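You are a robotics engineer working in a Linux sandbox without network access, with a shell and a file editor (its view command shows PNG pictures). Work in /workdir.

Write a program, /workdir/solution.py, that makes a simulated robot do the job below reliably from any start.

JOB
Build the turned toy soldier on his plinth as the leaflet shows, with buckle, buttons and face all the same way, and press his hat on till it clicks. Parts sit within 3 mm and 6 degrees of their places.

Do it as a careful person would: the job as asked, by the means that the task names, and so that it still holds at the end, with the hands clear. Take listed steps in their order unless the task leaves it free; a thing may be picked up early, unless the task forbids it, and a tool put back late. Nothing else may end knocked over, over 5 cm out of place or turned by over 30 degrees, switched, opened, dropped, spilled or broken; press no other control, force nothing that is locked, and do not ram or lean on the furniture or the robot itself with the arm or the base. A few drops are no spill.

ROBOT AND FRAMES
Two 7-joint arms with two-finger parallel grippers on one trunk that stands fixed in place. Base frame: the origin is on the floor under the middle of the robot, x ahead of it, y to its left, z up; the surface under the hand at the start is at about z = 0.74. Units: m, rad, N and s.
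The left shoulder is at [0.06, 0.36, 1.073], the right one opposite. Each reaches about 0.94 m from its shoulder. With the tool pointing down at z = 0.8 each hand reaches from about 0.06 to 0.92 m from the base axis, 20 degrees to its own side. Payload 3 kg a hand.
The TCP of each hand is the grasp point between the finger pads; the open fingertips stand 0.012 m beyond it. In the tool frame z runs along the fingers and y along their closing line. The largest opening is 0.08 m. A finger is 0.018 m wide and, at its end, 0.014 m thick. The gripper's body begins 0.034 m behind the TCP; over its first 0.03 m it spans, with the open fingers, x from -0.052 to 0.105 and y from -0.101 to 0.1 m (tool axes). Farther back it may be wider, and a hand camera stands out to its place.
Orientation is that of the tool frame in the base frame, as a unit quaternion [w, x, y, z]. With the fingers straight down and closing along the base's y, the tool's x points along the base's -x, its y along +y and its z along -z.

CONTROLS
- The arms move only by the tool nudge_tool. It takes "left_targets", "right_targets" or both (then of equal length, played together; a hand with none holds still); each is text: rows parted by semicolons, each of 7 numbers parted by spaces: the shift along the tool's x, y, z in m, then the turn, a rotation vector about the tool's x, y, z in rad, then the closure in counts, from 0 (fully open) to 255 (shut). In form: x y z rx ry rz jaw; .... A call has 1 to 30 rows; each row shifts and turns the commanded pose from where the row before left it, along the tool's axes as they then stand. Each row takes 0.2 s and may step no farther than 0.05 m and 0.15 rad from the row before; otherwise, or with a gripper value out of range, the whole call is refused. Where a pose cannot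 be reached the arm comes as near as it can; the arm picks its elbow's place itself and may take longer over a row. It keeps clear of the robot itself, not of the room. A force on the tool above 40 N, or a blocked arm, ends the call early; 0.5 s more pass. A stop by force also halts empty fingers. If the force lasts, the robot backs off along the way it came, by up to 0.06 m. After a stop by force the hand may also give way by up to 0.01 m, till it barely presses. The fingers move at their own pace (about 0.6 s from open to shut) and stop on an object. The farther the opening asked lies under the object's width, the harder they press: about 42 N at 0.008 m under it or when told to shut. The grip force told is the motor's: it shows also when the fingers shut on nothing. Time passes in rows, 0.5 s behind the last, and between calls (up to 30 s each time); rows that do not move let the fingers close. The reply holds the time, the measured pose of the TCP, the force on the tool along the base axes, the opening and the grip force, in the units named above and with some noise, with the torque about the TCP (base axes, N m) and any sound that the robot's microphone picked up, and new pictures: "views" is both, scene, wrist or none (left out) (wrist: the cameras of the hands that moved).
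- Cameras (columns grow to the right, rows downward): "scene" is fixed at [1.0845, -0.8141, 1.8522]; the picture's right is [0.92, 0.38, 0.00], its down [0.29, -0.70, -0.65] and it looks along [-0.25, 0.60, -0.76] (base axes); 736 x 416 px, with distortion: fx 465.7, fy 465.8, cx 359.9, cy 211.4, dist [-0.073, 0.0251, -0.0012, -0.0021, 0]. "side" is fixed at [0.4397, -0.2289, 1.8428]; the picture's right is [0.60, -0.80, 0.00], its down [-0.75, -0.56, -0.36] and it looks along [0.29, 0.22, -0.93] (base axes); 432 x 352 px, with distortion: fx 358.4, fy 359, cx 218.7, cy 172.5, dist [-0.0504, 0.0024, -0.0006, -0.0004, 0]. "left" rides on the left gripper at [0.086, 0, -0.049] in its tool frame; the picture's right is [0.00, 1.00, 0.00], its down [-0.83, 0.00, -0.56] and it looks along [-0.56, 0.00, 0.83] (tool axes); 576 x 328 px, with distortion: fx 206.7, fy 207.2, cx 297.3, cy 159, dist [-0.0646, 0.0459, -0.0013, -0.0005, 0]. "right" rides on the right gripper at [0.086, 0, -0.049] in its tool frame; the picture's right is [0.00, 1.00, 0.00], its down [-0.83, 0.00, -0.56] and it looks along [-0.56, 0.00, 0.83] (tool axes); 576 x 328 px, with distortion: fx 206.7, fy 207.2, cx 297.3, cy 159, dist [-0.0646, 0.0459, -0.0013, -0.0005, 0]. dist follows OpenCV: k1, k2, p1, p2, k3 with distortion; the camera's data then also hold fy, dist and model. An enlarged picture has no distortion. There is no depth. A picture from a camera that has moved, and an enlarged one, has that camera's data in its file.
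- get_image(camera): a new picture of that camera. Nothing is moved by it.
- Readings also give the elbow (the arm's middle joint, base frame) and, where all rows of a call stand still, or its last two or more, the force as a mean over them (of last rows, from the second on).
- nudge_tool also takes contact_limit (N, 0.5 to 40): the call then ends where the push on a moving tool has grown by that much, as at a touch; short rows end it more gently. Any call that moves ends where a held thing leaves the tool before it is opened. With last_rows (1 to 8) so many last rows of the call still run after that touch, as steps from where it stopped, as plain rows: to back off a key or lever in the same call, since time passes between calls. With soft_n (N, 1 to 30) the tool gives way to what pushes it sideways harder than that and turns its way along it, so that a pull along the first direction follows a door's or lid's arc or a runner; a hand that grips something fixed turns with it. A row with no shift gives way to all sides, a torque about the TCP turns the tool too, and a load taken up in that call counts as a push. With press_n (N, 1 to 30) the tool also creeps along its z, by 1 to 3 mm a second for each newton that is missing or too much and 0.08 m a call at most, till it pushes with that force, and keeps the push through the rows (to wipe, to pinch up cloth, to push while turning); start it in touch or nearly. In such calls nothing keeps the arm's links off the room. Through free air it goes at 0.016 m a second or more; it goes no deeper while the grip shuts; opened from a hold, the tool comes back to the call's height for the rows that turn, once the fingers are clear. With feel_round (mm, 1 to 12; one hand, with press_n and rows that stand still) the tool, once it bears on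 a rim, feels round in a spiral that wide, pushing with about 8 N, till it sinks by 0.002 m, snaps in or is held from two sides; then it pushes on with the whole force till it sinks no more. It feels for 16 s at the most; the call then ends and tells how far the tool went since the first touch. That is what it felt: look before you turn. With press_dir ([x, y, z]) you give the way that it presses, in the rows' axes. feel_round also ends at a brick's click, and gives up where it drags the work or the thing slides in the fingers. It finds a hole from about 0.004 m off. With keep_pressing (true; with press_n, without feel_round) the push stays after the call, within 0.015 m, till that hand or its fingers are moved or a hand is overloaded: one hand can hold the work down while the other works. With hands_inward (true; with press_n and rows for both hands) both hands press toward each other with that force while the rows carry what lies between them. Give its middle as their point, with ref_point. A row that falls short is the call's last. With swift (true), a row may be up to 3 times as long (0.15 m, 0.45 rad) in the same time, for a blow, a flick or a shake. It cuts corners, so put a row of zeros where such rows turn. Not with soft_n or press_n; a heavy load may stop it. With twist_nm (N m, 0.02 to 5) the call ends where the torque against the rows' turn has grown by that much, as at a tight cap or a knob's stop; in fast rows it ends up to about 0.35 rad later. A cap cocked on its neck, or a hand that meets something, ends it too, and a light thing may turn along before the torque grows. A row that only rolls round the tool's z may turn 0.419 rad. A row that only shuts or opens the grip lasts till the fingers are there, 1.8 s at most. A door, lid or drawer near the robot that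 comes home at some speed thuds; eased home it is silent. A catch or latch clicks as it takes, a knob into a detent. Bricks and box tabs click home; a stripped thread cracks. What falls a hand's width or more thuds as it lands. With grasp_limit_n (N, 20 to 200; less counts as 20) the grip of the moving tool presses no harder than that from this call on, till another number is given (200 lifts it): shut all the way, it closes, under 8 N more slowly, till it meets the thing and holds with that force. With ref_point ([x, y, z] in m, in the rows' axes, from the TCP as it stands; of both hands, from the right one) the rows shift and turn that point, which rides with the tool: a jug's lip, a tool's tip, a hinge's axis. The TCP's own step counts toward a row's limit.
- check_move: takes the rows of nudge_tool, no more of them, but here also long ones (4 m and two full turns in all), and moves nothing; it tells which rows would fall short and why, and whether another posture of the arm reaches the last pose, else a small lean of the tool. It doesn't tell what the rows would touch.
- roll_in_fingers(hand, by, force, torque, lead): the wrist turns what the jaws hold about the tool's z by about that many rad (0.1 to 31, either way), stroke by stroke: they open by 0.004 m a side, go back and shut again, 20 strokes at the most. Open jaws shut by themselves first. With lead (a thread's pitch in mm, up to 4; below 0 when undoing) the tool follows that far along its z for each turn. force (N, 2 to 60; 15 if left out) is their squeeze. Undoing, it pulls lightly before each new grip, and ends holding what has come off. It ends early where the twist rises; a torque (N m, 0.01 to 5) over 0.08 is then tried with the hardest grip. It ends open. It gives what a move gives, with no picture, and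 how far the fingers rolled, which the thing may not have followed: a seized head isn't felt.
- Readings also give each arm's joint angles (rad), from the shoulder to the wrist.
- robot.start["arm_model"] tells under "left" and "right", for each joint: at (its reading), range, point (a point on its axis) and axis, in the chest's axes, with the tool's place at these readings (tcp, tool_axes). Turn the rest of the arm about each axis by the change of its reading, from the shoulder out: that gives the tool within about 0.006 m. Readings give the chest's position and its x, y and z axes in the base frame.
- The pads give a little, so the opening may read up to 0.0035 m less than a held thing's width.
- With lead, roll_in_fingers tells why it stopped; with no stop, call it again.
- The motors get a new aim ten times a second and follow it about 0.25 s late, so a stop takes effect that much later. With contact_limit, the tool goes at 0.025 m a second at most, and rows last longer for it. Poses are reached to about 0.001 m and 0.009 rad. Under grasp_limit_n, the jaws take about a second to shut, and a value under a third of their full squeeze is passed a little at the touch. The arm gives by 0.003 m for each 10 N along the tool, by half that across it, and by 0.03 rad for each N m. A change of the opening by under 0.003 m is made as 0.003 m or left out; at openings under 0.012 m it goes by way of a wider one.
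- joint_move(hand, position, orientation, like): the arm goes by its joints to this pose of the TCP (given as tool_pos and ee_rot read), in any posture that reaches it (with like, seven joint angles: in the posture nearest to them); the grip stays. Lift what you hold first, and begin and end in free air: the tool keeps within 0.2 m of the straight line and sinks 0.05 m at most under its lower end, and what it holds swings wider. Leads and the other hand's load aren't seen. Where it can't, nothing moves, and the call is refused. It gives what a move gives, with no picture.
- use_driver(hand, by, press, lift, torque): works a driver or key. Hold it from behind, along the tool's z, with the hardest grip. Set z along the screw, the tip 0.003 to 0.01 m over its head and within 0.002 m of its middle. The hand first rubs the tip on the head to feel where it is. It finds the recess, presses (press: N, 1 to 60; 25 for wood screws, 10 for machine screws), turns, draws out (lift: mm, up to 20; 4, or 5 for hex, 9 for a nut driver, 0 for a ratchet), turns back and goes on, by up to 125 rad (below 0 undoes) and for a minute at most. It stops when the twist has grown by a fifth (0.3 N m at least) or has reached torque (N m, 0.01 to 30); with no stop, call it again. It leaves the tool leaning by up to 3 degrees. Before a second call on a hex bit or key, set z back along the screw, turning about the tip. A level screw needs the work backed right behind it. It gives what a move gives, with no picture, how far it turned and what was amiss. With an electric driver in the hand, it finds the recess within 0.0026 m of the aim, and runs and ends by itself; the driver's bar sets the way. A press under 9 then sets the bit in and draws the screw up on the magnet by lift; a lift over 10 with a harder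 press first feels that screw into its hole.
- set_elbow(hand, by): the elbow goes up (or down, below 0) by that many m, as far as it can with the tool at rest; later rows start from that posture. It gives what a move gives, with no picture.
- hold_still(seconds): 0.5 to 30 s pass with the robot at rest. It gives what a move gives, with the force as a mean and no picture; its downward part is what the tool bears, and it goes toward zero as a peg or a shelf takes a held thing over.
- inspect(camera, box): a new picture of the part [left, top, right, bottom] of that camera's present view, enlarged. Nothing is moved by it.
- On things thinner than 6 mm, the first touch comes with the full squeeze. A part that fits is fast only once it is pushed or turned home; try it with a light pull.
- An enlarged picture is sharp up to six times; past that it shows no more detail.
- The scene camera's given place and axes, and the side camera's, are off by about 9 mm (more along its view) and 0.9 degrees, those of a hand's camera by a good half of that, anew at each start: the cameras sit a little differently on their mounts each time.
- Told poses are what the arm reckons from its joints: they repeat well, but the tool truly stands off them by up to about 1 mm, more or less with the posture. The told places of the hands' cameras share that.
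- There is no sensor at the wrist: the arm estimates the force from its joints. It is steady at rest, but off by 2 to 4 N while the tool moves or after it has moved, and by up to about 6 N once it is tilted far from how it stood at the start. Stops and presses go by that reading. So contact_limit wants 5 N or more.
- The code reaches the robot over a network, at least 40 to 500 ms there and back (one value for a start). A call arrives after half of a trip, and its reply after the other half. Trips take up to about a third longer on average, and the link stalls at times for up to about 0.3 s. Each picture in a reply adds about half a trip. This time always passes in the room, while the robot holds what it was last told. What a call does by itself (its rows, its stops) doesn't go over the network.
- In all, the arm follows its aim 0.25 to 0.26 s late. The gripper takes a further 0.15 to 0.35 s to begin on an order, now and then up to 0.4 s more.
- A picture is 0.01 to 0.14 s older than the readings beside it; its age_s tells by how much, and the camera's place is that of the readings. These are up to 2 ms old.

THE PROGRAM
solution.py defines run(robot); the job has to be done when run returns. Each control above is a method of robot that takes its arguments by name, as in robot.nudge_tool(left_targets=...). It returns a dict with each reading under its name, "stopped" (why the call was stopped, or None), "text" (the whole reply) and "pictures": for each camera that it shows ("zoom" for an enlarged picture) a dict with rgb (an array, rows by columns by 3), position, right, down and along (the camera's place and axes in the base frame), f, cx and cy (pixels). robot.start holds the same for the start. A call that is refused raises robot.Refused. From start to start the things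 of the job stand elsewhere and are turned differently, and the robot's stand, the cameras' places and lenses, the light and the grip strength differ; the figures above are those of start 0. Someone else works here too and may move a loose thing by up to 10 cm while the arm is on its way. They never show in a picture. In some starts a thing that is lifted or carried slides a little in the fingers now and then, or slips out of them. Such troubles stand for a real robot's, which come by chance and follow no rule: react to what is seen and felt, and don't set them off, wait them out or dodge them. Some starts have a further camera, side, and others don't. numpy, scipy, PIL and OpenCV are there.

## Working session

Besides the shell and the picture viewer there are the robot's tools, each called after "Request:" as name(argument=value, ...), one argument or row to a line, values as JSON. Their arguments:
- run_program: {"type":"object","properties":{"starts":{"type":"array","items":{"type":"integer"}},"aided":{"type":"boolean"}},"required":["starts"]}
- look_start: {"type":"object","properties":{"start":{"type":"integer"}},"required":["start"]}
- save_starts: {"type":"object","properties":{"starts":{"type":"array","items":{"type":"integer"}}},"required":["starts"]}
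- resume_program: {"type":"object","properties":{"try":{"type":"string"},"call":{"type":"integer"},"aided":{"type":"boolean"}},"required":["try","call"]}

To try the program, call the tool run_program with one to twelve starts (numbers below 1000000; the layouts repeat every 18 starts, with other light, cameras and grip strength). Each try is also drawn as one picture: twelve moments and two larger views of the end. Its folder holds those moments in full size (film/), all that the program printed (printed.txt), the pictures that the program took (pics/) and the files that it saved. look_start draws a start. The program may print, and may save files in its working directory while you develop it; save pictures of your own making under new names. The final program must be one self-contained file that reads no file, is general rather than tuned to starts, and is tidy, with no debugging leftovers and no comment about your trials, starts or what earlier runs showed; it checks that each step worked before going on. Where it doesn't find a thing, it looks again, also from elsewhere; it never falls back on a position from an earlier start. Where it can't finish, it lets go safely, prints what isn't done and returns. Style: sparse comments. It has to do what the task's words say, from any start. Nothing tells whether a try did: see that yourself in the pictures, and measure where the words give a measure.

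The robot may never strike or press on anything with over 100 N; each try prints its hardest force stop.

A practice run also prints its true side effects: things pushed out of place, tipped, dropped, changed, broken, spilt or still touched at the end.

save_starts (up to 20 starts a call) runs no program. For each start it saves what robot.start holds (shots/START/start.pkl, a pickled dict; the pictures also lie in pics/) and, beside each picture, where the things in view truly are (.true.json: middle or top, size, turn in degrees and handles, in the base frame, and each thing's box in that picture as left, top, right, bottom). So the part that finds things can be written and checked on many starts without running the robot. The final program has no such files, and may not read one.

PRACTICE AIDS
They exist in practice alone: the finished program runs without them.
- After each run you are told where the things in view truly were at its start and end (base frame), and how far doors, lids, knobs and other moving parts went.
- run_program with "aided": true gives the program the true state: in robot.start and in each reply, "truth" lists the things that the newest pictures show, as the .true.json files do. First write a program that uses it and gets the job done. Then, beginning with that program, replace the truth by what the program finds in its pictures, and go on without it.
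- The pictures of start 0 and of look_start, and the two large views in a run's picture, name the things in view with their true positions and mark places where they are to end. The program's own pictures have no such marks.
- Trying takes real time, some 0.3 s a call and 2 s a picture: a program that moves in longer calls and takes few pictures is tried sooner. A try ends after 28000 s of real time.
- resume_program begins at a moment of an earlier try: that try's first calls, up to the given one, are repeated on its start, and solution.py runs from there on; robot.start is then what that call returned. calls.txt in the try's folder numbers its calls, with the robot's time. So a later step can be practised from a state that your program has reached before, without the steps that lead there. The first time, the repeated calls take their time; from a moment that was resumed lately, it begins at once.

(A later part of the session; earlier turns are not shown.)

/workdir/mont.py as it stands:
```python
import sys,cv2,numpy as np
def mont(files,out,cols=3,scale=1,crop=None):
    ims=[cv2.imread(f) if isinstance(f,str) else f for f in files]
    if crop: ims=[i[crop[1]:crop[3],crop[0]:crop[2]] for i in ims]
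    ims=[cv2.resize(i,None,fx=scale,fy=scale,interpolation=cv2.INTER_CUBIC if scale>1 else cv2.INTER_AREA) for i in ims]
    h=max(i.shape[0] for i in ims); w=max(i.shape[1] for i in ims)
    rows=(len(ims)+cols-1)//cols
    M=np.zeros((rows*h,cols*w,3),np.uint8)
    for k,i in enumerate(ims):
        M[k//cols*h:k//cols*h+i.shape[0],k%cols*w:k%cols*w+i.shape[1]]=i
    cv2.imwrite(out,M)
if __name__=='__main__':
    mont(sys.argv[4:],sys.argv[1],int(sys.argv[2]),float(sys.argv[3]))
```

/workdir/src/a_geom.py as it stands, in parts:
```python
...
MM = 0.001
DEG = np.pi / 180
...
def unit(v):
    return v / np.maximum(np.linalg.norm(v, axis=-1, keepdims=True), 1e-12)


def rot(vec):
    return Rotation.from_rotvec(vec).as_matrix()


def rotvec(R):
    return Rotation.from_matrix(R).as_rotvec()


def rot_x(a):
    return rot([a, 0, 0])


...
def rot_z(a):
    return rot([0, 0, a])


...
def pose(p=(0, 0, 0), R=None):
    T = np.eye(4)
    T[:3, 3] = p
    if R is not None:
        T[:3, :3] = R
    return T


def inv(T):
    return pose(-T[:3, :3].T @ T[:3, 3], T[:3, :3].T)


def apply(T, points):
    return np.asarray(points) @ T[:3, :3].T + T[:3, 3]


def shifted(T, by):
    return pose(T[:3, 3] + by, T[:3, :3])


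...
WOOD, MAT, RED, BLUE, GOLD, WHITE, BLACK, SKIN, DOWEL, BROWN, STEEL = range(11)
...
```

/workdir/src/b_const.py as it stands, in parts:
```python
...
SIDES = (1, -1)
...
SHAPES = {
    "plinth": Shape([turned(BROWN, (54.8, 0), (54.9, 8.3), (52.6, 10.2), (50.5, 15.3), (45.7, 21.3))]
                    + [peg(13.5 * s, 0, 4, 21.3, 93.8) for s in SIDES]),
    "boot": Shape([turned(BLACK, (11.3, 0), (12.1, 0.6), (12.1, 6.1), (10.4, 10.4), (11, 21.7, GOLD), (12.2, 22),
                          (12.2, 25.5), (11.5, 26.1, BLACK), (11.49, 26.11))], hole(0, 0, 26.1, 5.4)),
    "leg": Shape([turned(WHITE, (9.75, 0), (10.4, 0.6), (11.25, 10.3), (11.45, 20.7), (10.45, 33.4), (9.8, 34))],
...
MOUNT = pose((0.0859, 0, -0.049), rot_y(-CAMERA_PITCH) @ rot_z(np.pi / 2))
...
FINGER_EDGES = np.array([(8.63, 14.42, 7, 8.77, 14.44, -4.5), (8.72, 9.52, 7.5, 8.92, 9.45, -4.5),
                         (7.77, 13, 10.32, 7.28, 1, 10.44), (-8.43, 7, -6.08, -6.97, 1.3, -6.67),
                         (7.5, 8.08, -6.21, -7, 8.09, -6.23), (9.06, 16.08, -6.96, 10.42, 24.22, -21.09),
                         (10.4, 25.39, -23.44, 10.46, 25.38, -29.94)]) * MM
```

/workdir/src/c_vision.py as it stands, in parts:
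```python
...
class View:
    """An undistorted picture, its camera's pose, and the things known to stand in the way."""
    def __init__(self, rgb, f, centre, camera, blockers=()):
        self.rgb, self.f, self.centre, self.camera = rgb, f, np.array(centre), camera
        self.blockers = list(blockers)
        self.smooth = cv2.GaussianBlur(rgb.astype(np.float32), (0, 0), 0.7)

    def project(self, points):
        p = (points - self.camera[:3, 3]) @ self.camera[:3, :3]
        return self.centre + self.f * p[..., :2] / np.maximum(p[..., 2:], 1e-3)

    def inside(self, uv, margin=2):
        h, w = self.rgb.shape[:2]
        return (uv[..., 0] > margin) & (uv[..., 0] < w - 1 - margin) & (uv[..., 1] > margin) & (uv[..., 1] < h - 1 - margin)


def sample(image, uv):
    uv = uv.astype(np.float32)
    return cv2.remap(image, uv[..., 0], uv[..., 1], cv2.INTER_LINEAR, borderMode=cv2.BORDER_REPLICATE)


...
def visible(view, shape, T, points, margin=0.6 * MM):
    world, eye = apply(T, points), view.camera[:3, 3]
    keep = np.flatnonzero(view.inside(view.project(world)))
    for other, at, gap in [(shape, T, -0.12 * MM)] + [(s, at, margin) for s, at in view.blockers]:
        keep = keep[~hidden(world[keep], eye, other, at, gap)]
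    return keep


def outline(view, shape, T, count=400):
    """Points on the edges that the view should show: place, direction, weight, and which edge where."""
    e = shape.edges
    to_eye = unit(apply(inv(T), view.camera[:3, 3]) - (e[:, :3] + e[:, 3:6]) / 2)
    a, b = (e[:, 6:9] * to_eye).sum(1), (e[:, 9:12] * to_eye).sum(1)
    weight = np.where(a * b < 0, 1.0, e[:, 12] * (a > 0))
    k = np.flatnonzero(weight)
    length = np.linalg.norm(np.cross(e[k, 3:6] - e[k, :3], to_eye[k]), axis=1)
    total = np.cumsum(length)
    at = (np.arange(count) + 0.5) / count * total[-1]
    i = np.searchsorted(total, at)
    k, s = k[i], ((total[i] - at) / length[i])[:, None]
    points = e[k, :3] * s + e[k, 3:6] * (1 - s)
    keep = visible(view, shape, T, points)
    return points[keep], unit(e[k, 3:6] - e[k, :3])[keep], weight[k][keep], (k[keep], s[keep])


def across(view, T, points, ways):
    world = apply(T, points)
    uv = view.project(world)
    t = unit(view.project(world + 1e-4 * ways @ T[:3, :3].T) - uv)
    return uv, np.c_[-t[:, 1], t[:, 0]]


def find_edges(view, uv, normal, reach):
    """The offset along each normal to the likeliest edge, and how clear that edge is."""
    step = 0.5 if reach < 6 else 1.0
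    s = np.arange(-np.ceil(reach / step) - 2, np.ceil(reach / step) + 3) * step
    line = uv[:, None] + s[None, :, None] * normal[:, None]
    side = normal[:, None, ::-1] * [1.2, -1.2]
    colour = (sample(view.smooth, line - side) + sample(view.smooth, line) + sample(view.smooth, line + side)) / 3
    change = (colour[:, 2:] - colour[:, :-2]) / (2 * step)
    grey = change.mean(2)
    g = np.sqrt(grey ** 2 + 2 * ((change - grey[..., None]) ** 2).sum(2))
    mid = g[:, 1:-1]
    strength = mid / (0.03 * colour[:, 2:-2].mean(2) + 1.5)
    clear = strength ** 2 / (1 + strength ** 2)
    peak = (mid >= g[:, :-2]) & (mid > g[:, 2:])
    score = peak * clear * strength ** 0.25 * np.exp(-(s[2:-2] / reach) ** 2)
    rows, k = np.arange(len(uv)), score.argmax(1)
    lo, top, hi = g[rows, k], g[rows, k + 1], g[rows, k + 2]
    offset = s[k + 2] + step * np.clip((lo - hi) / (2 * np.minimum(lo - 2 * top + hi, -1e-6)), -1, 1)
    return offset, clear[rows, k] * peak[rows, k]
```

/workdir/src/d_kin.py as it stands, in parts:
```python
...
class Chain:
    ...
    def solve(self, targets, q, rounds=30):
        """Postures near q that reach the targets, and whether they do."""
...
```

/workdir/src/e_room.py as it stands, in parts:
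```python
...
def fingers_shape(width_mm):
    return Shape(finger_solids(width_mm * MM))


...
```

```bash
cd /workdir; cat >> src/c_vision.py <<'E'


def slide(shapes, T, views, shifts, tolerance):
    """How well the outline agrees with the pictures' edges after each of the shifts."""
    found, wanted = np.zeros(len(shifts)), 1e-9
    for shape, view in zip(shapes, views):
        points, ways, weight = outline(view, shape, T, 90)
        if len(points):
            normal = across(view, T, points, ways)[1]
            layer = np.round(np.arctan2(normal[:, 1], normal[:, 0]) * 8 / np.pi).astype(int) % 8
            field = view.edge_field(max(1, round(tolerance * view.scale(apply(T, shape.middle)))))
            uv = np.round(view.project(apply(T, points) + shifts[:, None])).astype(int)
            found += field[layer, uv[..., 1].clip(0, field.shape[1] - 1), uv[..., 0].clip(0, field.shape[2] - 1)] @ weight
            wanted += weight.sum()
    return found / wanted


def lattice(extent, step):
    axes = [np.arange(-(n := int(e / s + 0.5)), n + 1) * s for e, s in zip(extent, np.broadcast_to(step, 3))]
    return np.stack(np.meshgrid(*axes), -1).reshape(-1, 3)


def fit(shapes, T, views, doubt, reaches, slack=0.2 * MM, axes=np.eye(3), expected=None):
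    """Lays the outline on the edges in the views. Gives the pose and the share of the outline found.

    The doubt is that of the expected place and turn along the axes; each view may be off by the slack."""
    expected, middle = T if expected is None else expected, shapes[0].middle
    frame = np.kron(np.eye(2), axes)
    firmness = frame @ np.diag(np.asarray(doubt, float) ** -2) @ frame.T
    nudges, share = np.zeros((len(views), 3)), 0.0
    for reach in reaches:
        seen, found, wanted = [], 0.0, 1e-9
        for k, (shape, view) in enumerate(zip(shapes, views)):
            at, scale = shifted(T, nudges[k]), view.scale(apply(T, middle))
            points, ways, weight = outline(view, shape, at, 300)
            if len(points) > 10:
                uv, normal = across(view, at, points, ways)
                offset, clear = find_edges(view, uv, normal, max(reach * scale, 1.5))
                noise = np.hypot(0.4, 0.05 * MM * scale)
                seen.append((k, points, uv + offset[:, None] * normal, normal, 0.15 * weight * clear / noise ** 2,
                             max(reach * scale / 3, noise)))
                found += (weight * clear) @ (abs(offset) < max(1.0, 0.2 * MM * scale))
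                wanted += weight.sum()
        share = found / wanted
        for _ in range(4):
            pivot = apply(T, middle)
            H = np.eye(6 + nudges.size) / slack ** 2
            H[:6, :6] = firmness
            b = H @ np.r_[apply(expected, middle) - pivot, rotvec(expected[:3, :3] @ T[:3, :3].T), -nudges.ravel()]
            for k, points, target, normal, weight, spread_px in seen:
                world = apply(T, points)
                miss = ((target - views[k].project(world + nudges[k])) * normal).sum(1)
                g = views[k].slopes(world, normal)
                J, w = np.c_[g, np.cross(world - pivot, g), g], weight / (1 + (miss / spread_px) ** 2) ** 2
                rows = np.r_[:6, 6 + 3 * k:9 + 3 * k]
                H[np.ix_(rows, rows)] += J.T @ (J * w[:, None])
                b[rows] += J.T @ (w * miss)
            x = np.linalg.solve(H, b)
            T = pose(pivot + x[:3], rot(x[3:6])) @ pose(-pivot) @ T
            nudges += x[6:].reshape(-1, 3)
    return T, share


class FingerLines:
    middle, size = np.zeros(3), 0.0

    def __init__(self, width):
        ends = np.concatenate([(FINGER_EDGES + np.tile([0, width / 2, 0], 2)) * np.tile([1, s, 1], 2) for s in SIDES])
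        self.edges = np.c_[ends, np.tile([*-MOUNT[:3, 2], *-MOUNT[:3, 2], 1], (len(ends), 1))]

    def distance(self, points):
        return np.ones(len(points))


def true_mount(views, widths):
    """Where the camera truly sits on the hand, from views of the fingers at several openings."""
    views = [View(v.rgb, v.f, v.centre, np.eye(4)) for v in views]
    lines, told = [FingerLines(w) for w in widths], inv(MOUNT)
    shifts = lattice((0.014, 0.014, 0.024), (0.0013, 0.0013, 0.002))
    T = shifted(told, shifts[slide(lines, told, views, shifts, 0.8 * MM).argmax()])
    T, share = fit(lines, T, views, [0.02] * 3 + [0.015] * 3, np.array([2, 1.5, 1, 0.6, 0.4, 0.3, 0.3]) * MM, 0.02 * MM)
    return inv(T), share
E
python - <<'E'
s=open('/workdir/src/c_vision.py').read()
s=s.replace('''        self.smooth = cv2.GaussianBlur(rgb.astype(np.float32), (0, 0), 0.7)
''','''        self.smooth = cv2.GaussianBlur(rgb.astype(np.float32), (0, 0), 0.7)
        self.fields = {}
''')
s=s.replace('''    def inside(self''','''    def scale(self, point):
        """Pixels for each metre at the point."""
        return self.f / max((point - self.camera[:3, 3]) @ self.camera[:3, 2], 0.02)

    def slopes(self, points, normal):
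        """How fast each point's image moves along its normal as the point moves."""
        p = (points - self.camera[:3, 3]) @ self.camera[:3, :3]
        return self.f / p[:, 2:] * np.c_[normal, -(normal * p[:, :2]).sum(1) / p[:, 2]] @ self.camera[:3, :3].T

    def edge_field(self, tolerance):
        """For eight directions: how clear an edge lies within so many pixels."""
        if tolerance not in self.fields:
            dx, dy = (cv2.Sobel(self.smooth, -1, k, 1 - k) / 8 for k in (1, 0))
            angles = np.arange(8) * np.pi / 8
            strength = np.array([contrast(dx * np.cos(a) + dy * np.sin(a), self.smooth) for a in angles], np.float32)
            clear = strength ** 2 / (1 + strength ** 2) * (strength > 0.9 * strength.max(0))
            disc = cv2.getStructuringElement(cv2.MORPH_ELLIPSE, (2 * tolerance + 1,) * 2)
            field = np.array([cv2.GaussianBlur(cv2.dilate(c, disc), (0, 0), 0.5 * tolerance) for c in clear])
            field[:, (0, -1)] = field[:, :, (0, -1)] = 0.3
            self.fields[tolerance] = field.astype(np.float16)
        return self.fields[tolerance]

    def inside(self''')
s=s.replace('''def sample(''','''def contrast(change, colour):
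    """A change of colour, measured by the faintest that counts as an edge."""
    grey = change.mean(-1)
    return np.sqrt(grey ** 2 + 2 * ((change - grey[..., None]) ** 2).sum(-1)) / (0.03 * colour.mean(-1) + 1.5)


def sample(''')
s=s.replace('''    grey = change.mean(2)
    g = np.sqrt(grey ** 2 + 2 * ((change - grey[..., None]) ** 2).sum(2))
    mid = g[:, 1:-1]
    strength = mid / (0.03 * colour[:, 2:-2].mean(2) + 1.5)
''','''    g = contrast(change, np.zeros(3))
    mid, strength = g[:, 1:-1], contrast(change[:, 1:-1], colour[:, 2:-2])
''')
s=s.replace("weight[k][keep], (k[keep], s[keep])","weight[k][keep]").replace("place, direction, weight, and which edge where","place, direction and weight")
open('/workdir/src/c_vision.py','w').write(s)
E
cat > dev.py <<'E'
import pickle,sys,glob,json,os,time,re
for _f in sorted(glob.glob('/workdir/src/*.py')): exec(compile(open(_f).read(),_f,'exec'))
from mont import mont
np.set_printoptions(precision=2,suppress=True,linewidth=170)
KIND={'dowelled plinth':'plinth','boot':'boot','trouser leg':'leg','coat skirt':'skirt','belt':'belt','buttoned chest':'chest','shoulder yoke':'yoke','arm':'arm','painted head':'head','hat brim':'brim','tall hat':'hat','plume':'plume','soldier head board':'head board','soldier body board':'body board'}
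def truth(s):
    seen={}
    for f in glob.glob(f'/workdir/shots/{s%18}/pics/*.true.json'):
        for t in json.load(open(f))['things']: seen[(t['name'],tuple(t['centre']))]=dict(t,kind=KIND[t['name']])
    return list(seen.values())
def truepose(t):
    R=rot_z(t['yaw']*DEG)@rot_x(t['tilt']*DEG); return pose(np.array(t['centre'])-R@[0,0,t['size'][2]/2],R)
def overlay(v,items,sc=1,gamma=.7,n=300):
    im=cv2.resize(v.rgb[...,::-1],None,fx=sc,fy=sc,interpolation=cv2.INTER_CUBIC); im=(255*(im/255.)**gamma).astype(np.uint8)
    for sh,T in items:
        p,t,w=outline(v,sh,T,n)
        for q,k in zip((v.project(apply(T,p))+.5)*sc-.5,w): cv2.circle(im,tuple((q*16).astype(int)),10,(0,255,0) if k==1 else (255,255,0),-1,cv2.LINE_AA,4)
    return im
SURV={int(d.split('start')[-1]):d for d in glob.glob('/workdir/runs/01[12]_start*') if os.path.exists(d+'/data.pkl')}
def survey_views(s):
    L=pickle.load(open(SURV[s]+'/data.pkl','rb')); M=pickle.load(open('/workdir/mounts.pkl','rb'))[s]; out=[]
    for l in L:
        if l['tag']!='finger':
            v=View(l['rgb'],l['f'],l['c'],l['tool']@M[l['h']],[(fingers_shape(80),l['tool'])]); v.tag=l['tag']; v.h=l['h']; v.tool=l['tool']; out.append(v)
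    return out
E
cat > f0.py <<'E'
from dev import *
def show(M): D=inv(MOUNT)@M; return np.r_[D[:3,3],rotvec(D[:3,:3])]/MM
L=pickle.load(open('runs/010_start15/data.pkl','rb'))
for h in('left','right'):
    F=[l for l in L if l['h']==h and l['tag']=='finger']; F=[F[0],F[1],F[4]]
    t=time.time();M,q=true_mount([View(l['rgb'],l['f'],l['c'],None) for l in F],[l['w'] for l in F]); print(h,show(M),q,time.time()-t)
out={}
for s in sorted(SURV):
    L=pickle.load(open(SURV[s]+'/data.pkl','rb')); out[s]={}
    for h in('left','right'):
        F=[l for l in L if l['h']==h and l['tag']=='finger']
        M,q=true_mount([View(l['rgb'],l['f'],l['c'],None) for l in F],[l['w'] for l in F]); print(s,h,show(M),round(q,2)); out[s][h]=M
pickle.dump(out,open('mounts.pkl','wb'))
E
python f0.py
```

```text
left [ 3.34  2.9  -1.38 -1.47  4.86  7.01] 0.9649072456979628 0.6201186180114746
right [  2.68  -1.03 -12.85   1.45  -2.21  -4.7 ] 0.9694389862853019 0.5463285446166992
0 left [ -1.58  -1.43   8.38 -18.91   8.91   2.78] 0.97
0 right [  2.81  -3.51   5.58 -12.89  -5.23   1.56] 0.94
4 left [ 6.04  2.26  0.31  2.68  3.94 -1.45] 0.98
4 right [-1.52  2.39 -1.3  -5.36 -5.04 -6.06] 0.93
10 left [ 1.11  0.56 11.89 -1.2   8.24  3.39] 0.95
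10 right [  3.45  -2.43   7.69 -11.24   8.28  -2.75] 0.93
19 left [ 0.31  2.33 -4.39  0.19 -6.09  9.69] 0.95
19 right [  2.74  -2.58  -2.06 -13.87   5.99   0.68] 0.96
20 left [-0.59 -1.46 -5.23  0.64 10.21  4.32] 0.96
20 right [-2.77 -0.25  2.3  -0.9   2.71  4.42] 0.94
21 left [ 1.38 -2.25 10.34 -0.23  2.05 -3.83] 0.97
21 right [-1.15  6.15 -6.3  -6.41  5.26  2.12] 0.95
23 left [ 1.71 -1.68  4.1  -6.29 12.61  0.68] 0.97
23 right [-1.39  5.95 -3.01 -9.14 12.38  2.74] 0.95
24 left [ 1.69 -3.99  3.15 -1.82  7.23  7.54] 0.95
24 right [ 1.69 -1.84 -5.48 -2.86 -5.05 -2.13] 0.94
25 left [-0.66  0.52 -2.31 -9.23 -1.24  4.02] 0.97
25 right [ 2.85  3.76 -8.62 -6.4  10.   -8.75] 0.97
26 left [ 0.98 -1.68  5.22 -6.42 -7.29  0.39] 0.97
26 right [-1.34 -6.81  0.28 -5.23  1.39  0.81] 0.96
29 left [ 1.69 -1.71 -8.4  -5.13  3.36  6.24] 0.97
29 right [-3.56 -5.26 18.23 -3.22 -5.26  1.9 ] 0.88
30 left [ 5.86 -4.85 -4.81 -9.72  0.87  5.26] 0.97
30 right [-7.76  4.3  -2.16  5.67  8.83  4.54] 0.96
31 left [ 3.88 -2.42 -2.45  6.11 -9.97 -0.36] 0.97
31 right [-0.5   2.17  6.36 -4.67  7.49 -3.77] 0.96
32 left [  0.6   -5.27   7.98 -18.12   0.74  -0.14] 0.95
32 right [ 4.3   0.52  8.54 -8.55  1.33  5.2 ] 0.96
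```

```bash
cd /workdir; sed -i 's/lattice((0.014, 0.014, 0.024), (0.0013, 0.0013, 0.002))/lattice((0.015, 0.015, 0.028), (0.0013, 0.0013, 0.002))/' src/c_vision.py; cat > f0.py <<'E'
from dev import *
names='WOOD MAT RED BLUE GOLD WHITE BLACK SKIN DOWEL BROWN'.split()
def feat(c): l=np.log(c+6.); return np.stack([l[...,0]-l[...,1],l[...,2]-l[...,1],l.mean(-1)],-1)
D={k:[] for k in range(10)}
for s in sorted(SURV):
    V=[v for v in survey_views(s) if v.tag=='tile']; tr=truth(s)
    for v in V:
        g=lattice((.2,.5,0),.004)+[.73,0,.74]; uv=v.project(g); uv=uv[v.inside(uv)]; f=feat(sample(v.smooth,uv[None])[0])
        wood=(f[:,0]-f[:,1]>.5)&(f[:,0]-f[:,1]<1.0)&(f[:,0]>.1)&(f[:,0]<.4)
        v.f3=f; v.wood=wood; v.ref=np.median(f[wood],0)
    for h in('left','right'):
        ref=np.median([v.ref for v in V if v.h==h],0); print(s,h,ref,np.std([v.ref for v in V if v.h==h],0))
        for v in V:
            if v.h!=h: continue
            r=np.r_[ref[:2],v.ref[2]]
            D[WOOD].append(v.f3[v.wood][::40]-r)
            for t in tr:
                if 'board' in t['kind']:
                    uv=v.project(lattice((.09,.09,0),.01)+[*t['centre'][:2],.749]); uv=uv[v.inside(uv)]
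                    if len(uv):
                        f=feat(sample(v.smooth,uv[None])[0])-r; D[MAT].append(f[np.abs(f-np.median(f,0)).max(1)<.3][::3])
                    continue
                if t['tilt']: continue
                sh=SHAPES[t['kind']];T=truepose(t); sp=sh.spots[::3]
                face=(sp[:,3:6]@T[:3,:3].T*unit(v.camera[:3,3]-apply(T,sp[:,:3]))).sum(1); sp=sp[face>.4]
                sp=sp[visible(v,sh,T,sp[:,:3])]
                if len(sp)==0: continue
                f=feat(sample(v.smooth,v.project(apply(T,sp[:,:3]))[None])[0])-r
                for k in np.unique(sp[:,7]): D[int(k)].append(f[sp[:,7]==k])
im=np.full((900,1800,3),255,np.uint8)
col=[(60,140,200),(90,120,60),(0,0,255),(255,0,0),(0,215,255),(170,170,170),(0,0,0),(200,130,255),(0,160,120),(20,50,100)]
for k in(2,3,4,5,6,9,0,1,8,7):
    a=np.concatenate(D[k]); print(names[k],len(a),*np.percentile(a,[5,25,50,75,95],0).T)
    a=a[np.random.permutation(len(a))[:2500]]
    for x,y,l in a:
        cv2.circle(im,(int(330+x*350),int(650-y*350)),1,col[k],-1); cv2.circle(im,(int(1250+(y-x)*250),int(300-l*300)),1,col[k],-1)
cv2.imwrite('v/a.png',im)
E
python f0.py
```

```text
0 left [ 0.23 -0.38  4.65] [0.   0.01 0.11]
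0 right [ 0.21 -0.39  4.62] [0.   0.01 0.1 ]
4 left [ 0.25 -0.32  4.17] [0.04 0.02 0.31]
4 right [ 0.18 -0.36  4.6 ] [0.   0.01 0.12]
10 left [ 0.22 -0.36  4.79] [0.01 0.01 0.11]
10 right [ 0.21 -0.35  4.66] [0.01 0.01 0.1 ]
19 left [ 0.25 -0.37  5.  ] [0.01 0.01 0.14]
19 right [ 0.21 -0.36  4.95] [0.   0.   0.11]
20 left [ 0.2  -0.35  4.53] [0.   0.01 0.08]
20 right [ 0.24 -0.37  4.52] [0.   0.01 0.05]
21 left [ 0.24 -0.34  4.7 ] [0.   0.01 0.13]
21 right [ 0.21 -0.33  4.67] [0.   0.01 0.1 ]
23 left [ 0.25 -0.46  4.84] [0.01 0.01 0.1 ]
23 right [ 0.26 -0.44  4.83] [0.01 0.01 0.09]
24 left [ 0.27 -0.33  4.38] [0.05 0.02 0.24]
24 right [ 0.18 -0.33  5.02] [0.01 0.   0.1 ]
25 left [ 0.18 -0.34  4.68] [0.04 0.01 0.19]
25 right [ 0.19 -0.34  4.86] [0.01 0.01 0.1 ]
26 left [ 0.21 -0.32  4.29] [0.03 0.01 0.2 ]
26 right [ 0.19 -0.33  4.68] [0.   0.   0.15]
29 left [ 0.24 -0.35  4.6 ] [0.   0.01 0.11]
29 right [ 0.24 -0.37  4.62] [0.   0.01 0.07]
30 left [ 0.23 -0.36  4.67] [0.   0.01 0.1 ]
30 right [ 0.21 -0.35  4.71] [0.   0.01 0.09]
31 left [ 0.18 -0.36  4.81] [0.01 0.01 0.14]
31 right [ 0.22 -0.37  4.72] [0.01 0.01 0.06]
32 left [ 0.19 -0.35  4.74] [0.   0.01 0.15]
32 right [ 0.19 -0.33  4.71] [0.   0.   0.13]
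RED 2187 [0.25 0.63 0.85 1.06 1.19] [-0.06  0.14  0.22  0.29  0.32] [-1.2  -0.84 -0.48 -0.2   0.24]
BLUE 4014 [-0.58 -0.52 -0.45 -0.33 -0.21] [0.31 0.63 0.77 0.84 0.88] [-1.29 -0.84 -0.46 -0.34 -0.13]
GOLD 1750 [-0.17 -0.07  0.    0.07  0.29] [-0.51 -0.28 -0.09  0.07  0.25] [-0.97 -0.65 -0.42 -0.17  0.4 ]
WHITE 2243 [-0.28 -0.18 -0.16 -0.15 -0.05] [0.15 0.23 0.26 0.27 0.3 ] [-0.35  0.09  0.43  0.58  0.98]
BLACK 4930 [-0.26 -0.19 -0.17 -0.14  0.02] [-0.18  0.23  0.32  0.33  0.35] [-1.22 -0.73 -0.55 -0.3   0.11]
BROWN 4289 [-0.02  0.04  0.08  0.12  0.16] [-0.1   0.    0.06  0.13  0.2 ] [-1.12 -0.71 -0.52 -0.33  0.09]
WOOD 11349 [-0.02 -0.01 -0.    0.01  0.07] [-0.03 -0.01  0.    0.01  0.04] [-0.53 -0.07  0.    0.05  0.13]
MAT 3767 [-0.36 -0.25 -0.24 -0.23 -0.21] [0.25 0.26 0.27 0.27 0.29] [-0.42 -0.33 -0.28 -0.21  0.41]
DOWEL 4783 [-0.08 -0.02  0.03  0.06  0.39] [-0.11 -0.07 -0.02  0.05  0.19] [-0.77 -0.54 -0.38  0.01  0.37]
SKIN 1496 [-0.14 -0.03 -0.01 -0.01  0.04] [0.   0.08 0.1  0.12 0.15] [-0.38  0.25  0.39  0.44  0.53]
```

View /workdir/v/a.png

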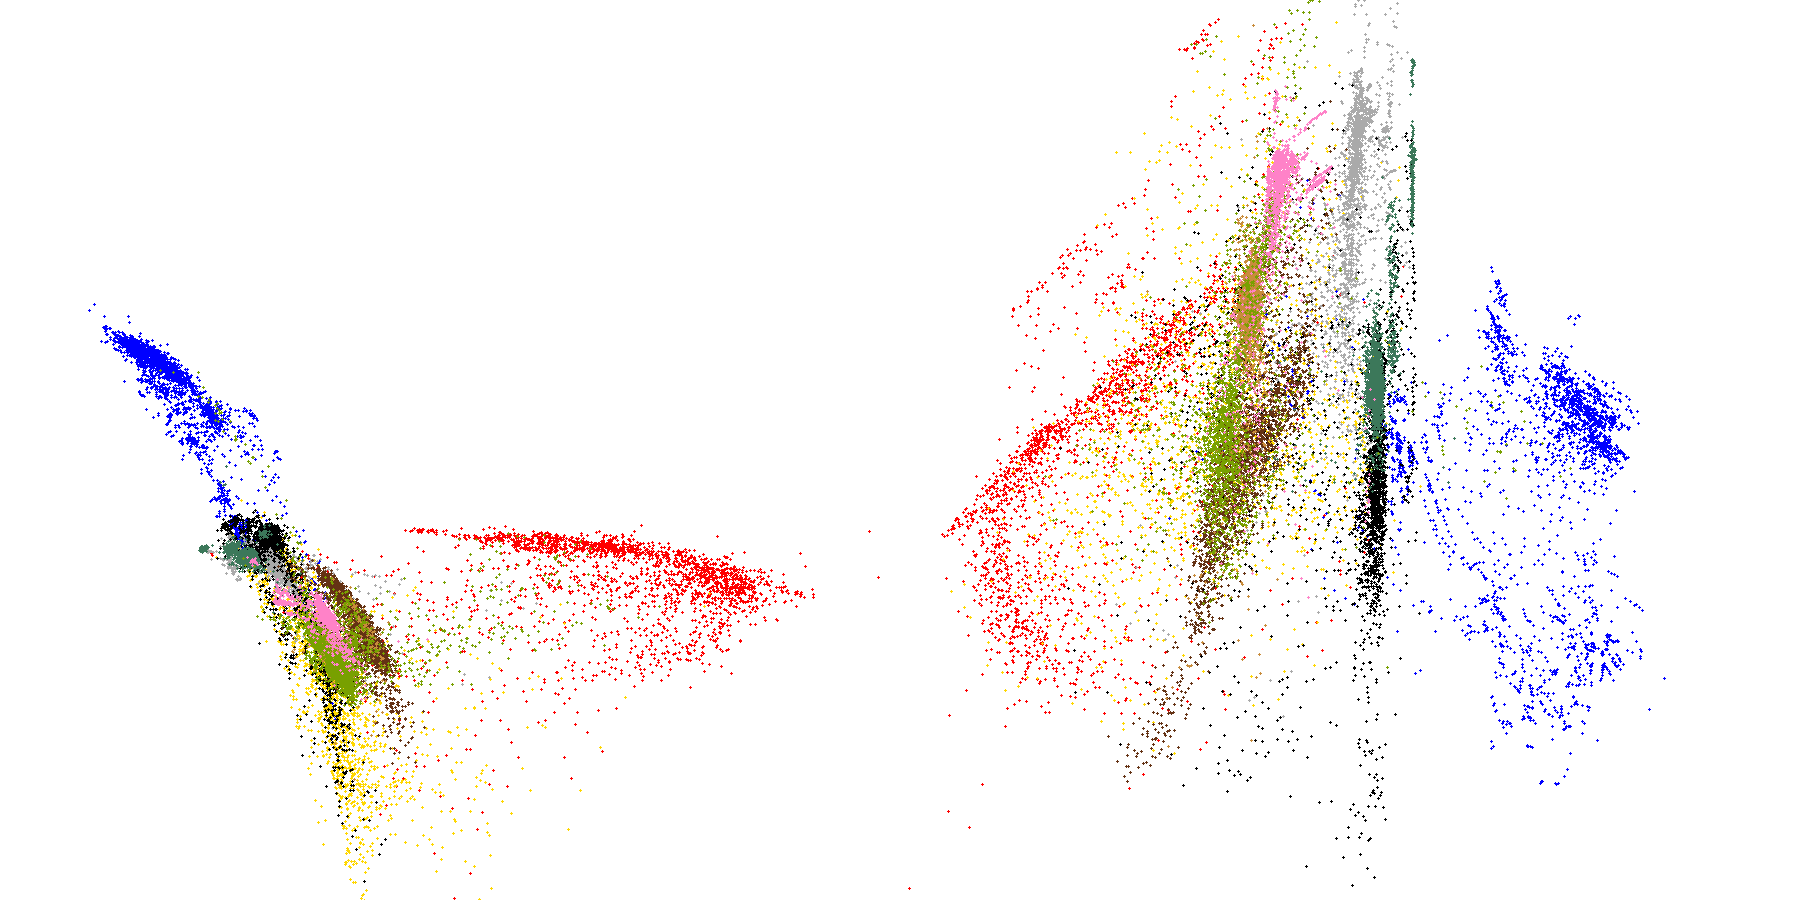

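```bash
cd /workdir; cat > f0.py <<'E'
from dev import *
ims=[]
for s in (4,24,25,26):
    ims+=[v.rgb[::-1,::-1,::-1].copy() for v in survey_views(s)[:8]]
mont(ims,'v/a.png',4,.7)
E
python f0.py
```

```text
(no output)
```

View /workdir/v/a.png

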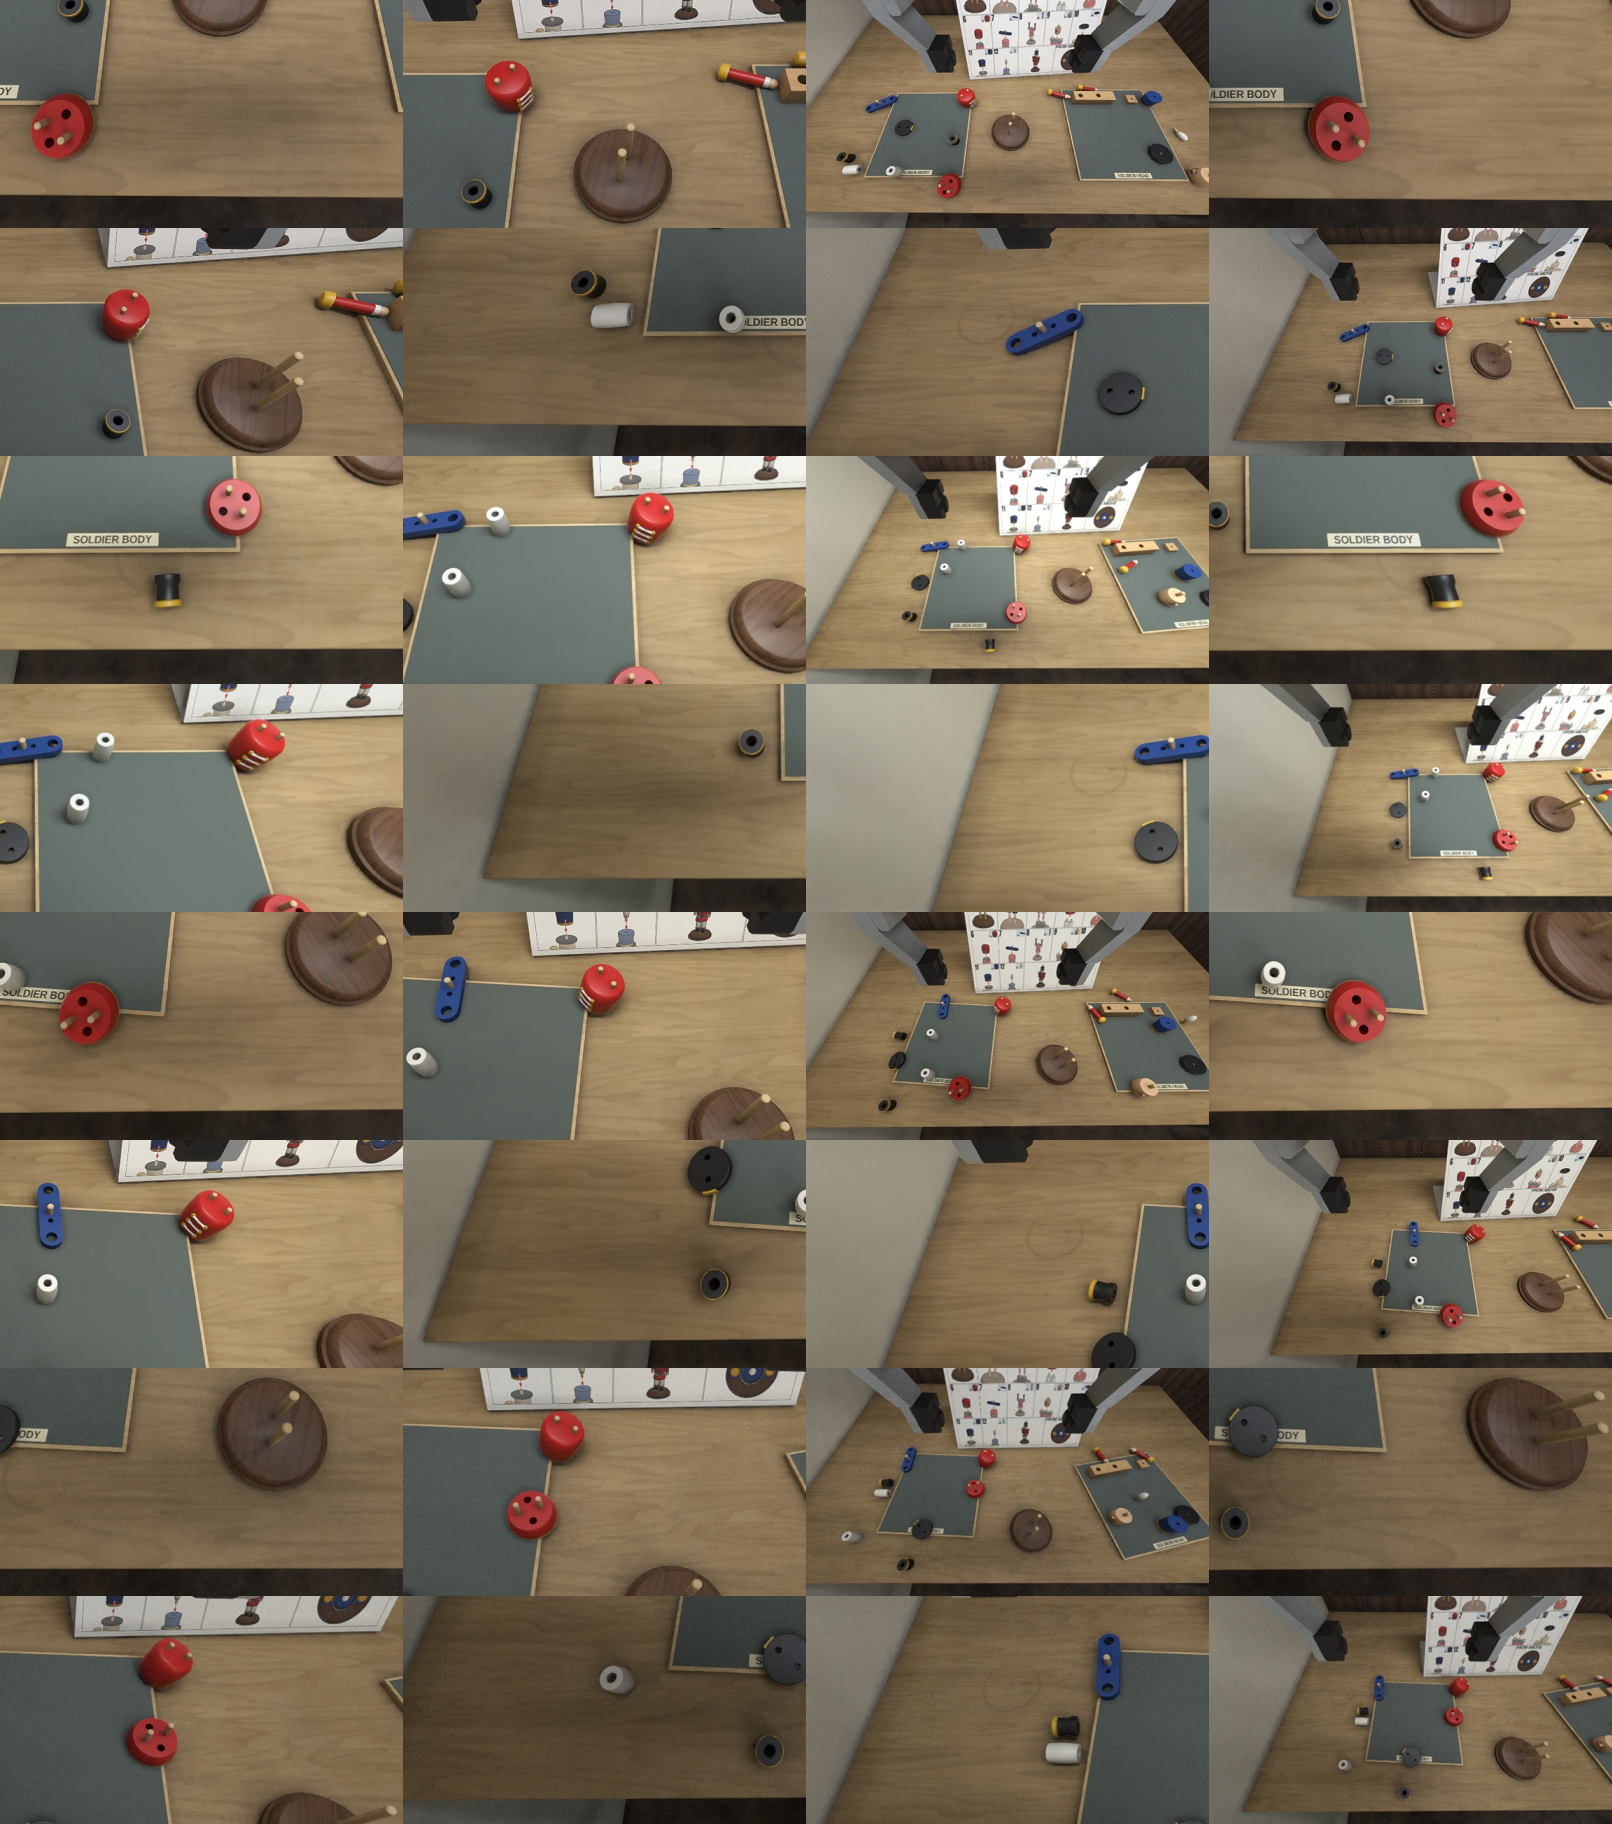

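```bash
cd /workdir; cat > f0.py <<'E'
from dev import *
ims=[]
for s in (0,10,31):
    V=[v for v in survey_views(s) if v.tag=='tile' and v.h=='right']; t=[t for t in truth(s) if t['kind']=='head board'][0]; T=pose([*t['centre'][:2],.74],rot_z((t['yaw']+90)*DEG))
    for z in(.009,.037):
        Y,X=np.meshgrid(np.arange(.15,-.15,-.0005),np.arange(.15,-.15,-.0005)); P=apply(T,np.dstack([X,Y,X*0+z]))
        im=np.zeros(X.shape+(3,),np.uint8); best=np.full(X.shape,9.)
        for v in V:
            uv=v.project(P); d=np.linalg.norm(P-v.camera[:3,3],axis=2); m=v.inside(uv)&(d<best); best[m]=d[m]; im[m]=sample(v.rgb,uv)[m][:,::-1]
        for k in range(0,600,20): im[k,::4]=im[::4,k]=(0,255,255) if k%100==0 else (200,200,200)
        ims.append(im)
mont(ims[::2]+ims[1::2],'v/a.png',3,1)
E
python f0.py
```

```text
Traceback (most recent call last):
  File "/workdir/f0.py", line 4, in <module>
    V=[v for v in survey_views(s) if v.tag=='tile' and v.h=='right']; t=[t for t in truth(s) if t['kind']=='head board'][0]; T=pose([*t['centre'][:2],.74],rot_z((t['yaw']+90)*DEG))
                                                                        ~~~~~~~~~~~~~~~~~~~~~~~~~~~~~~~~~~~~~~~~~~~~~~~~^^^
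IndexError: list index out of range
```

View /workdir/v/a.png

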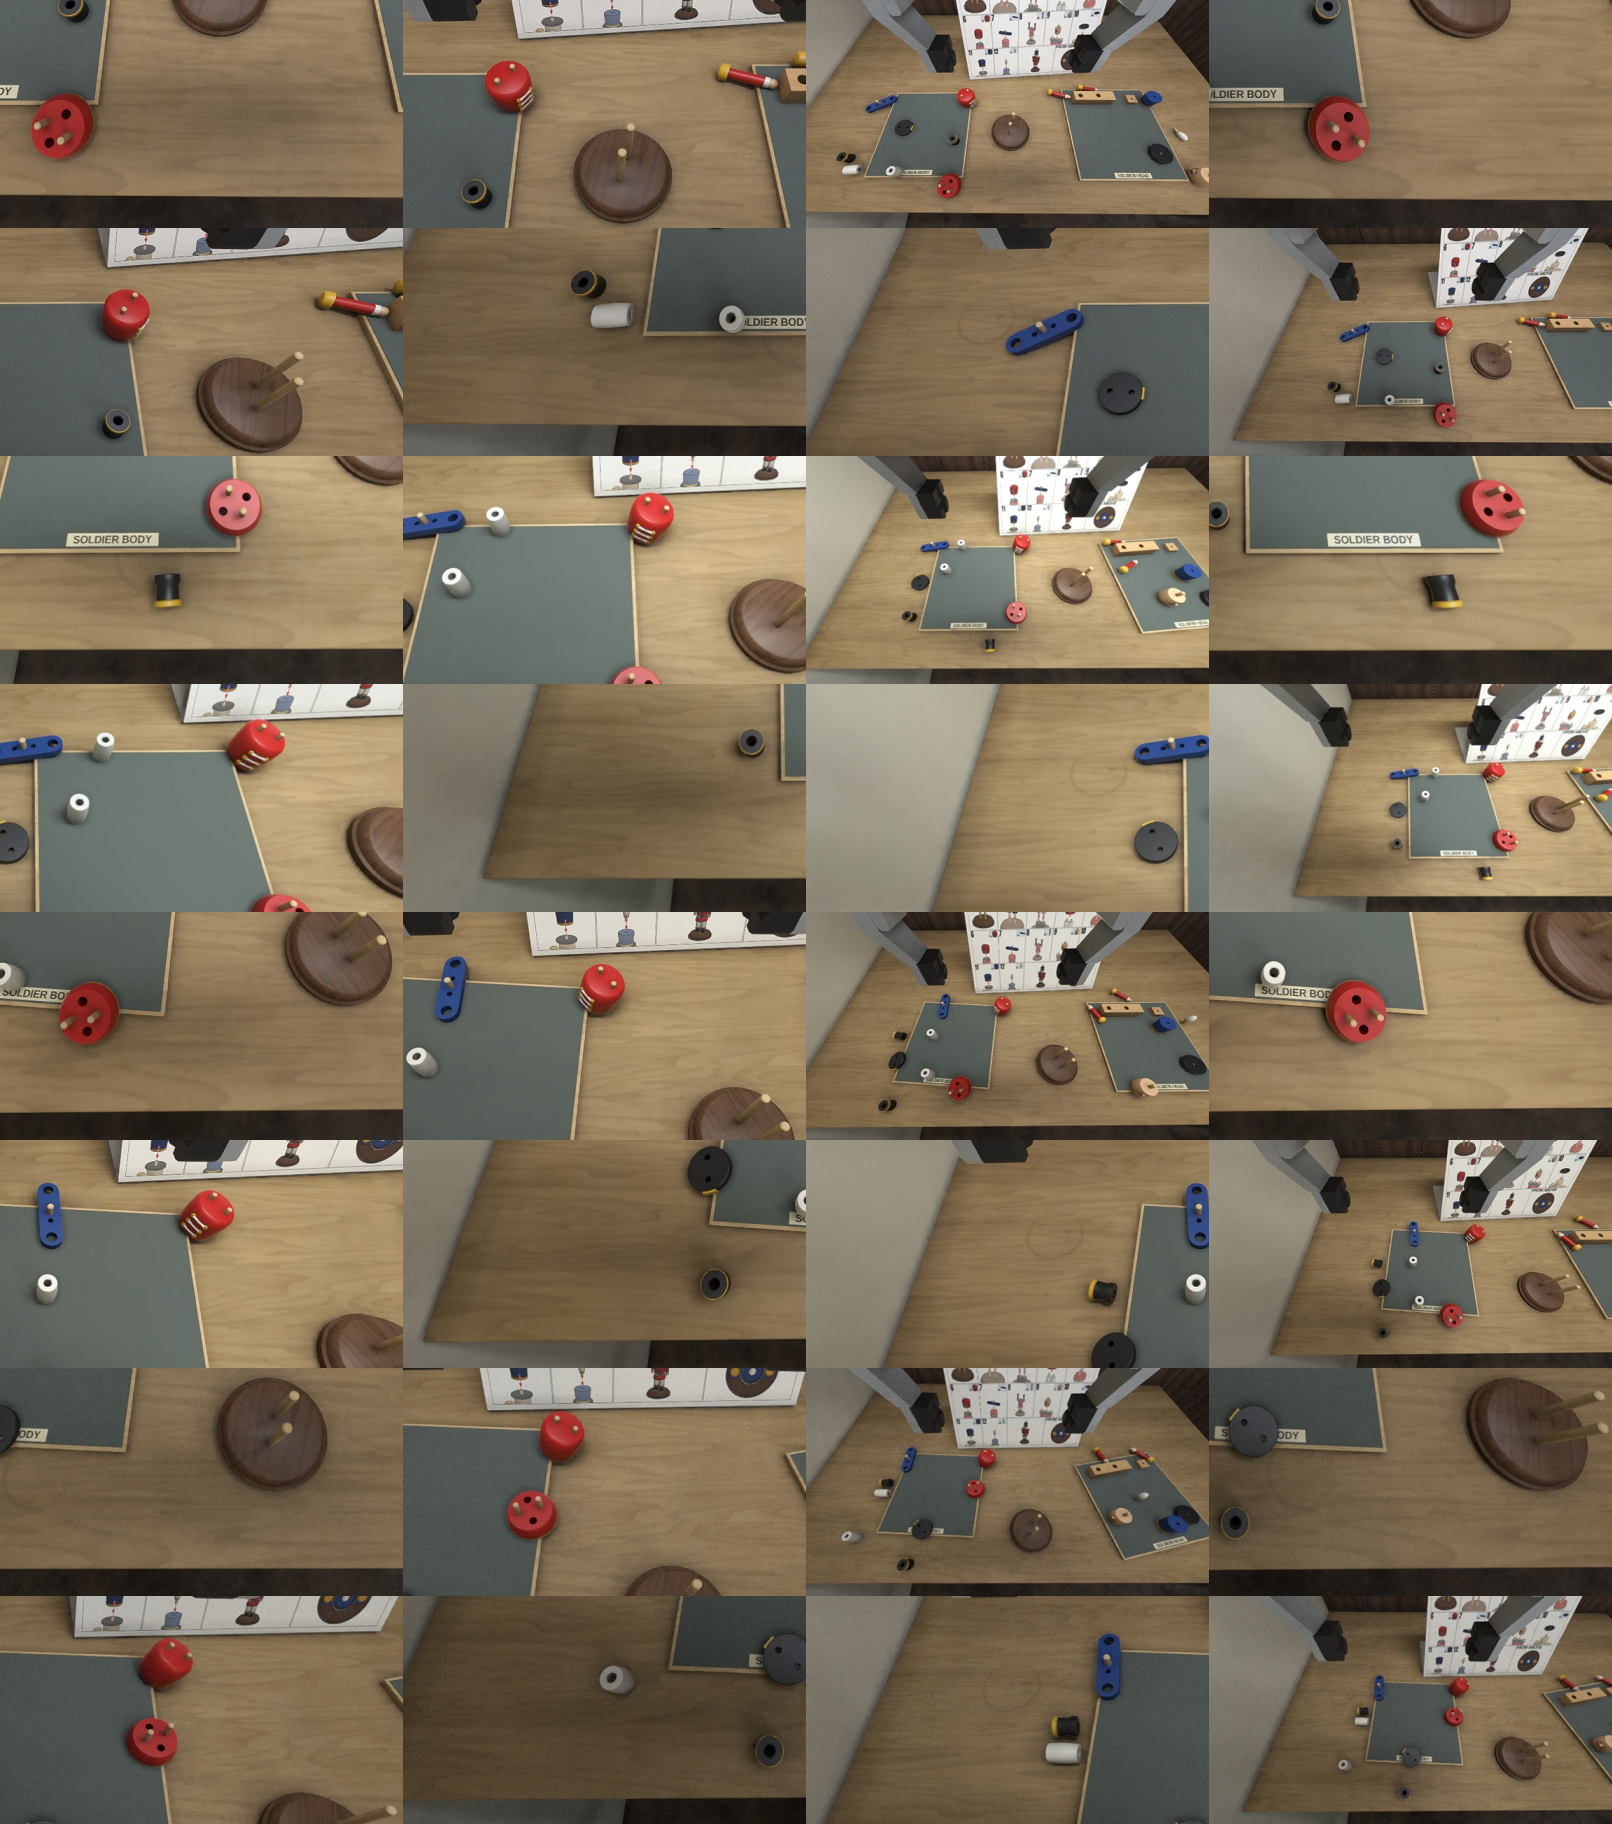

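```bash
cd /workdir; sed -i 's/(0,10,31)/(0,10,4)/' f0.py; python f0.py && echo ok
```

```text
ok
```

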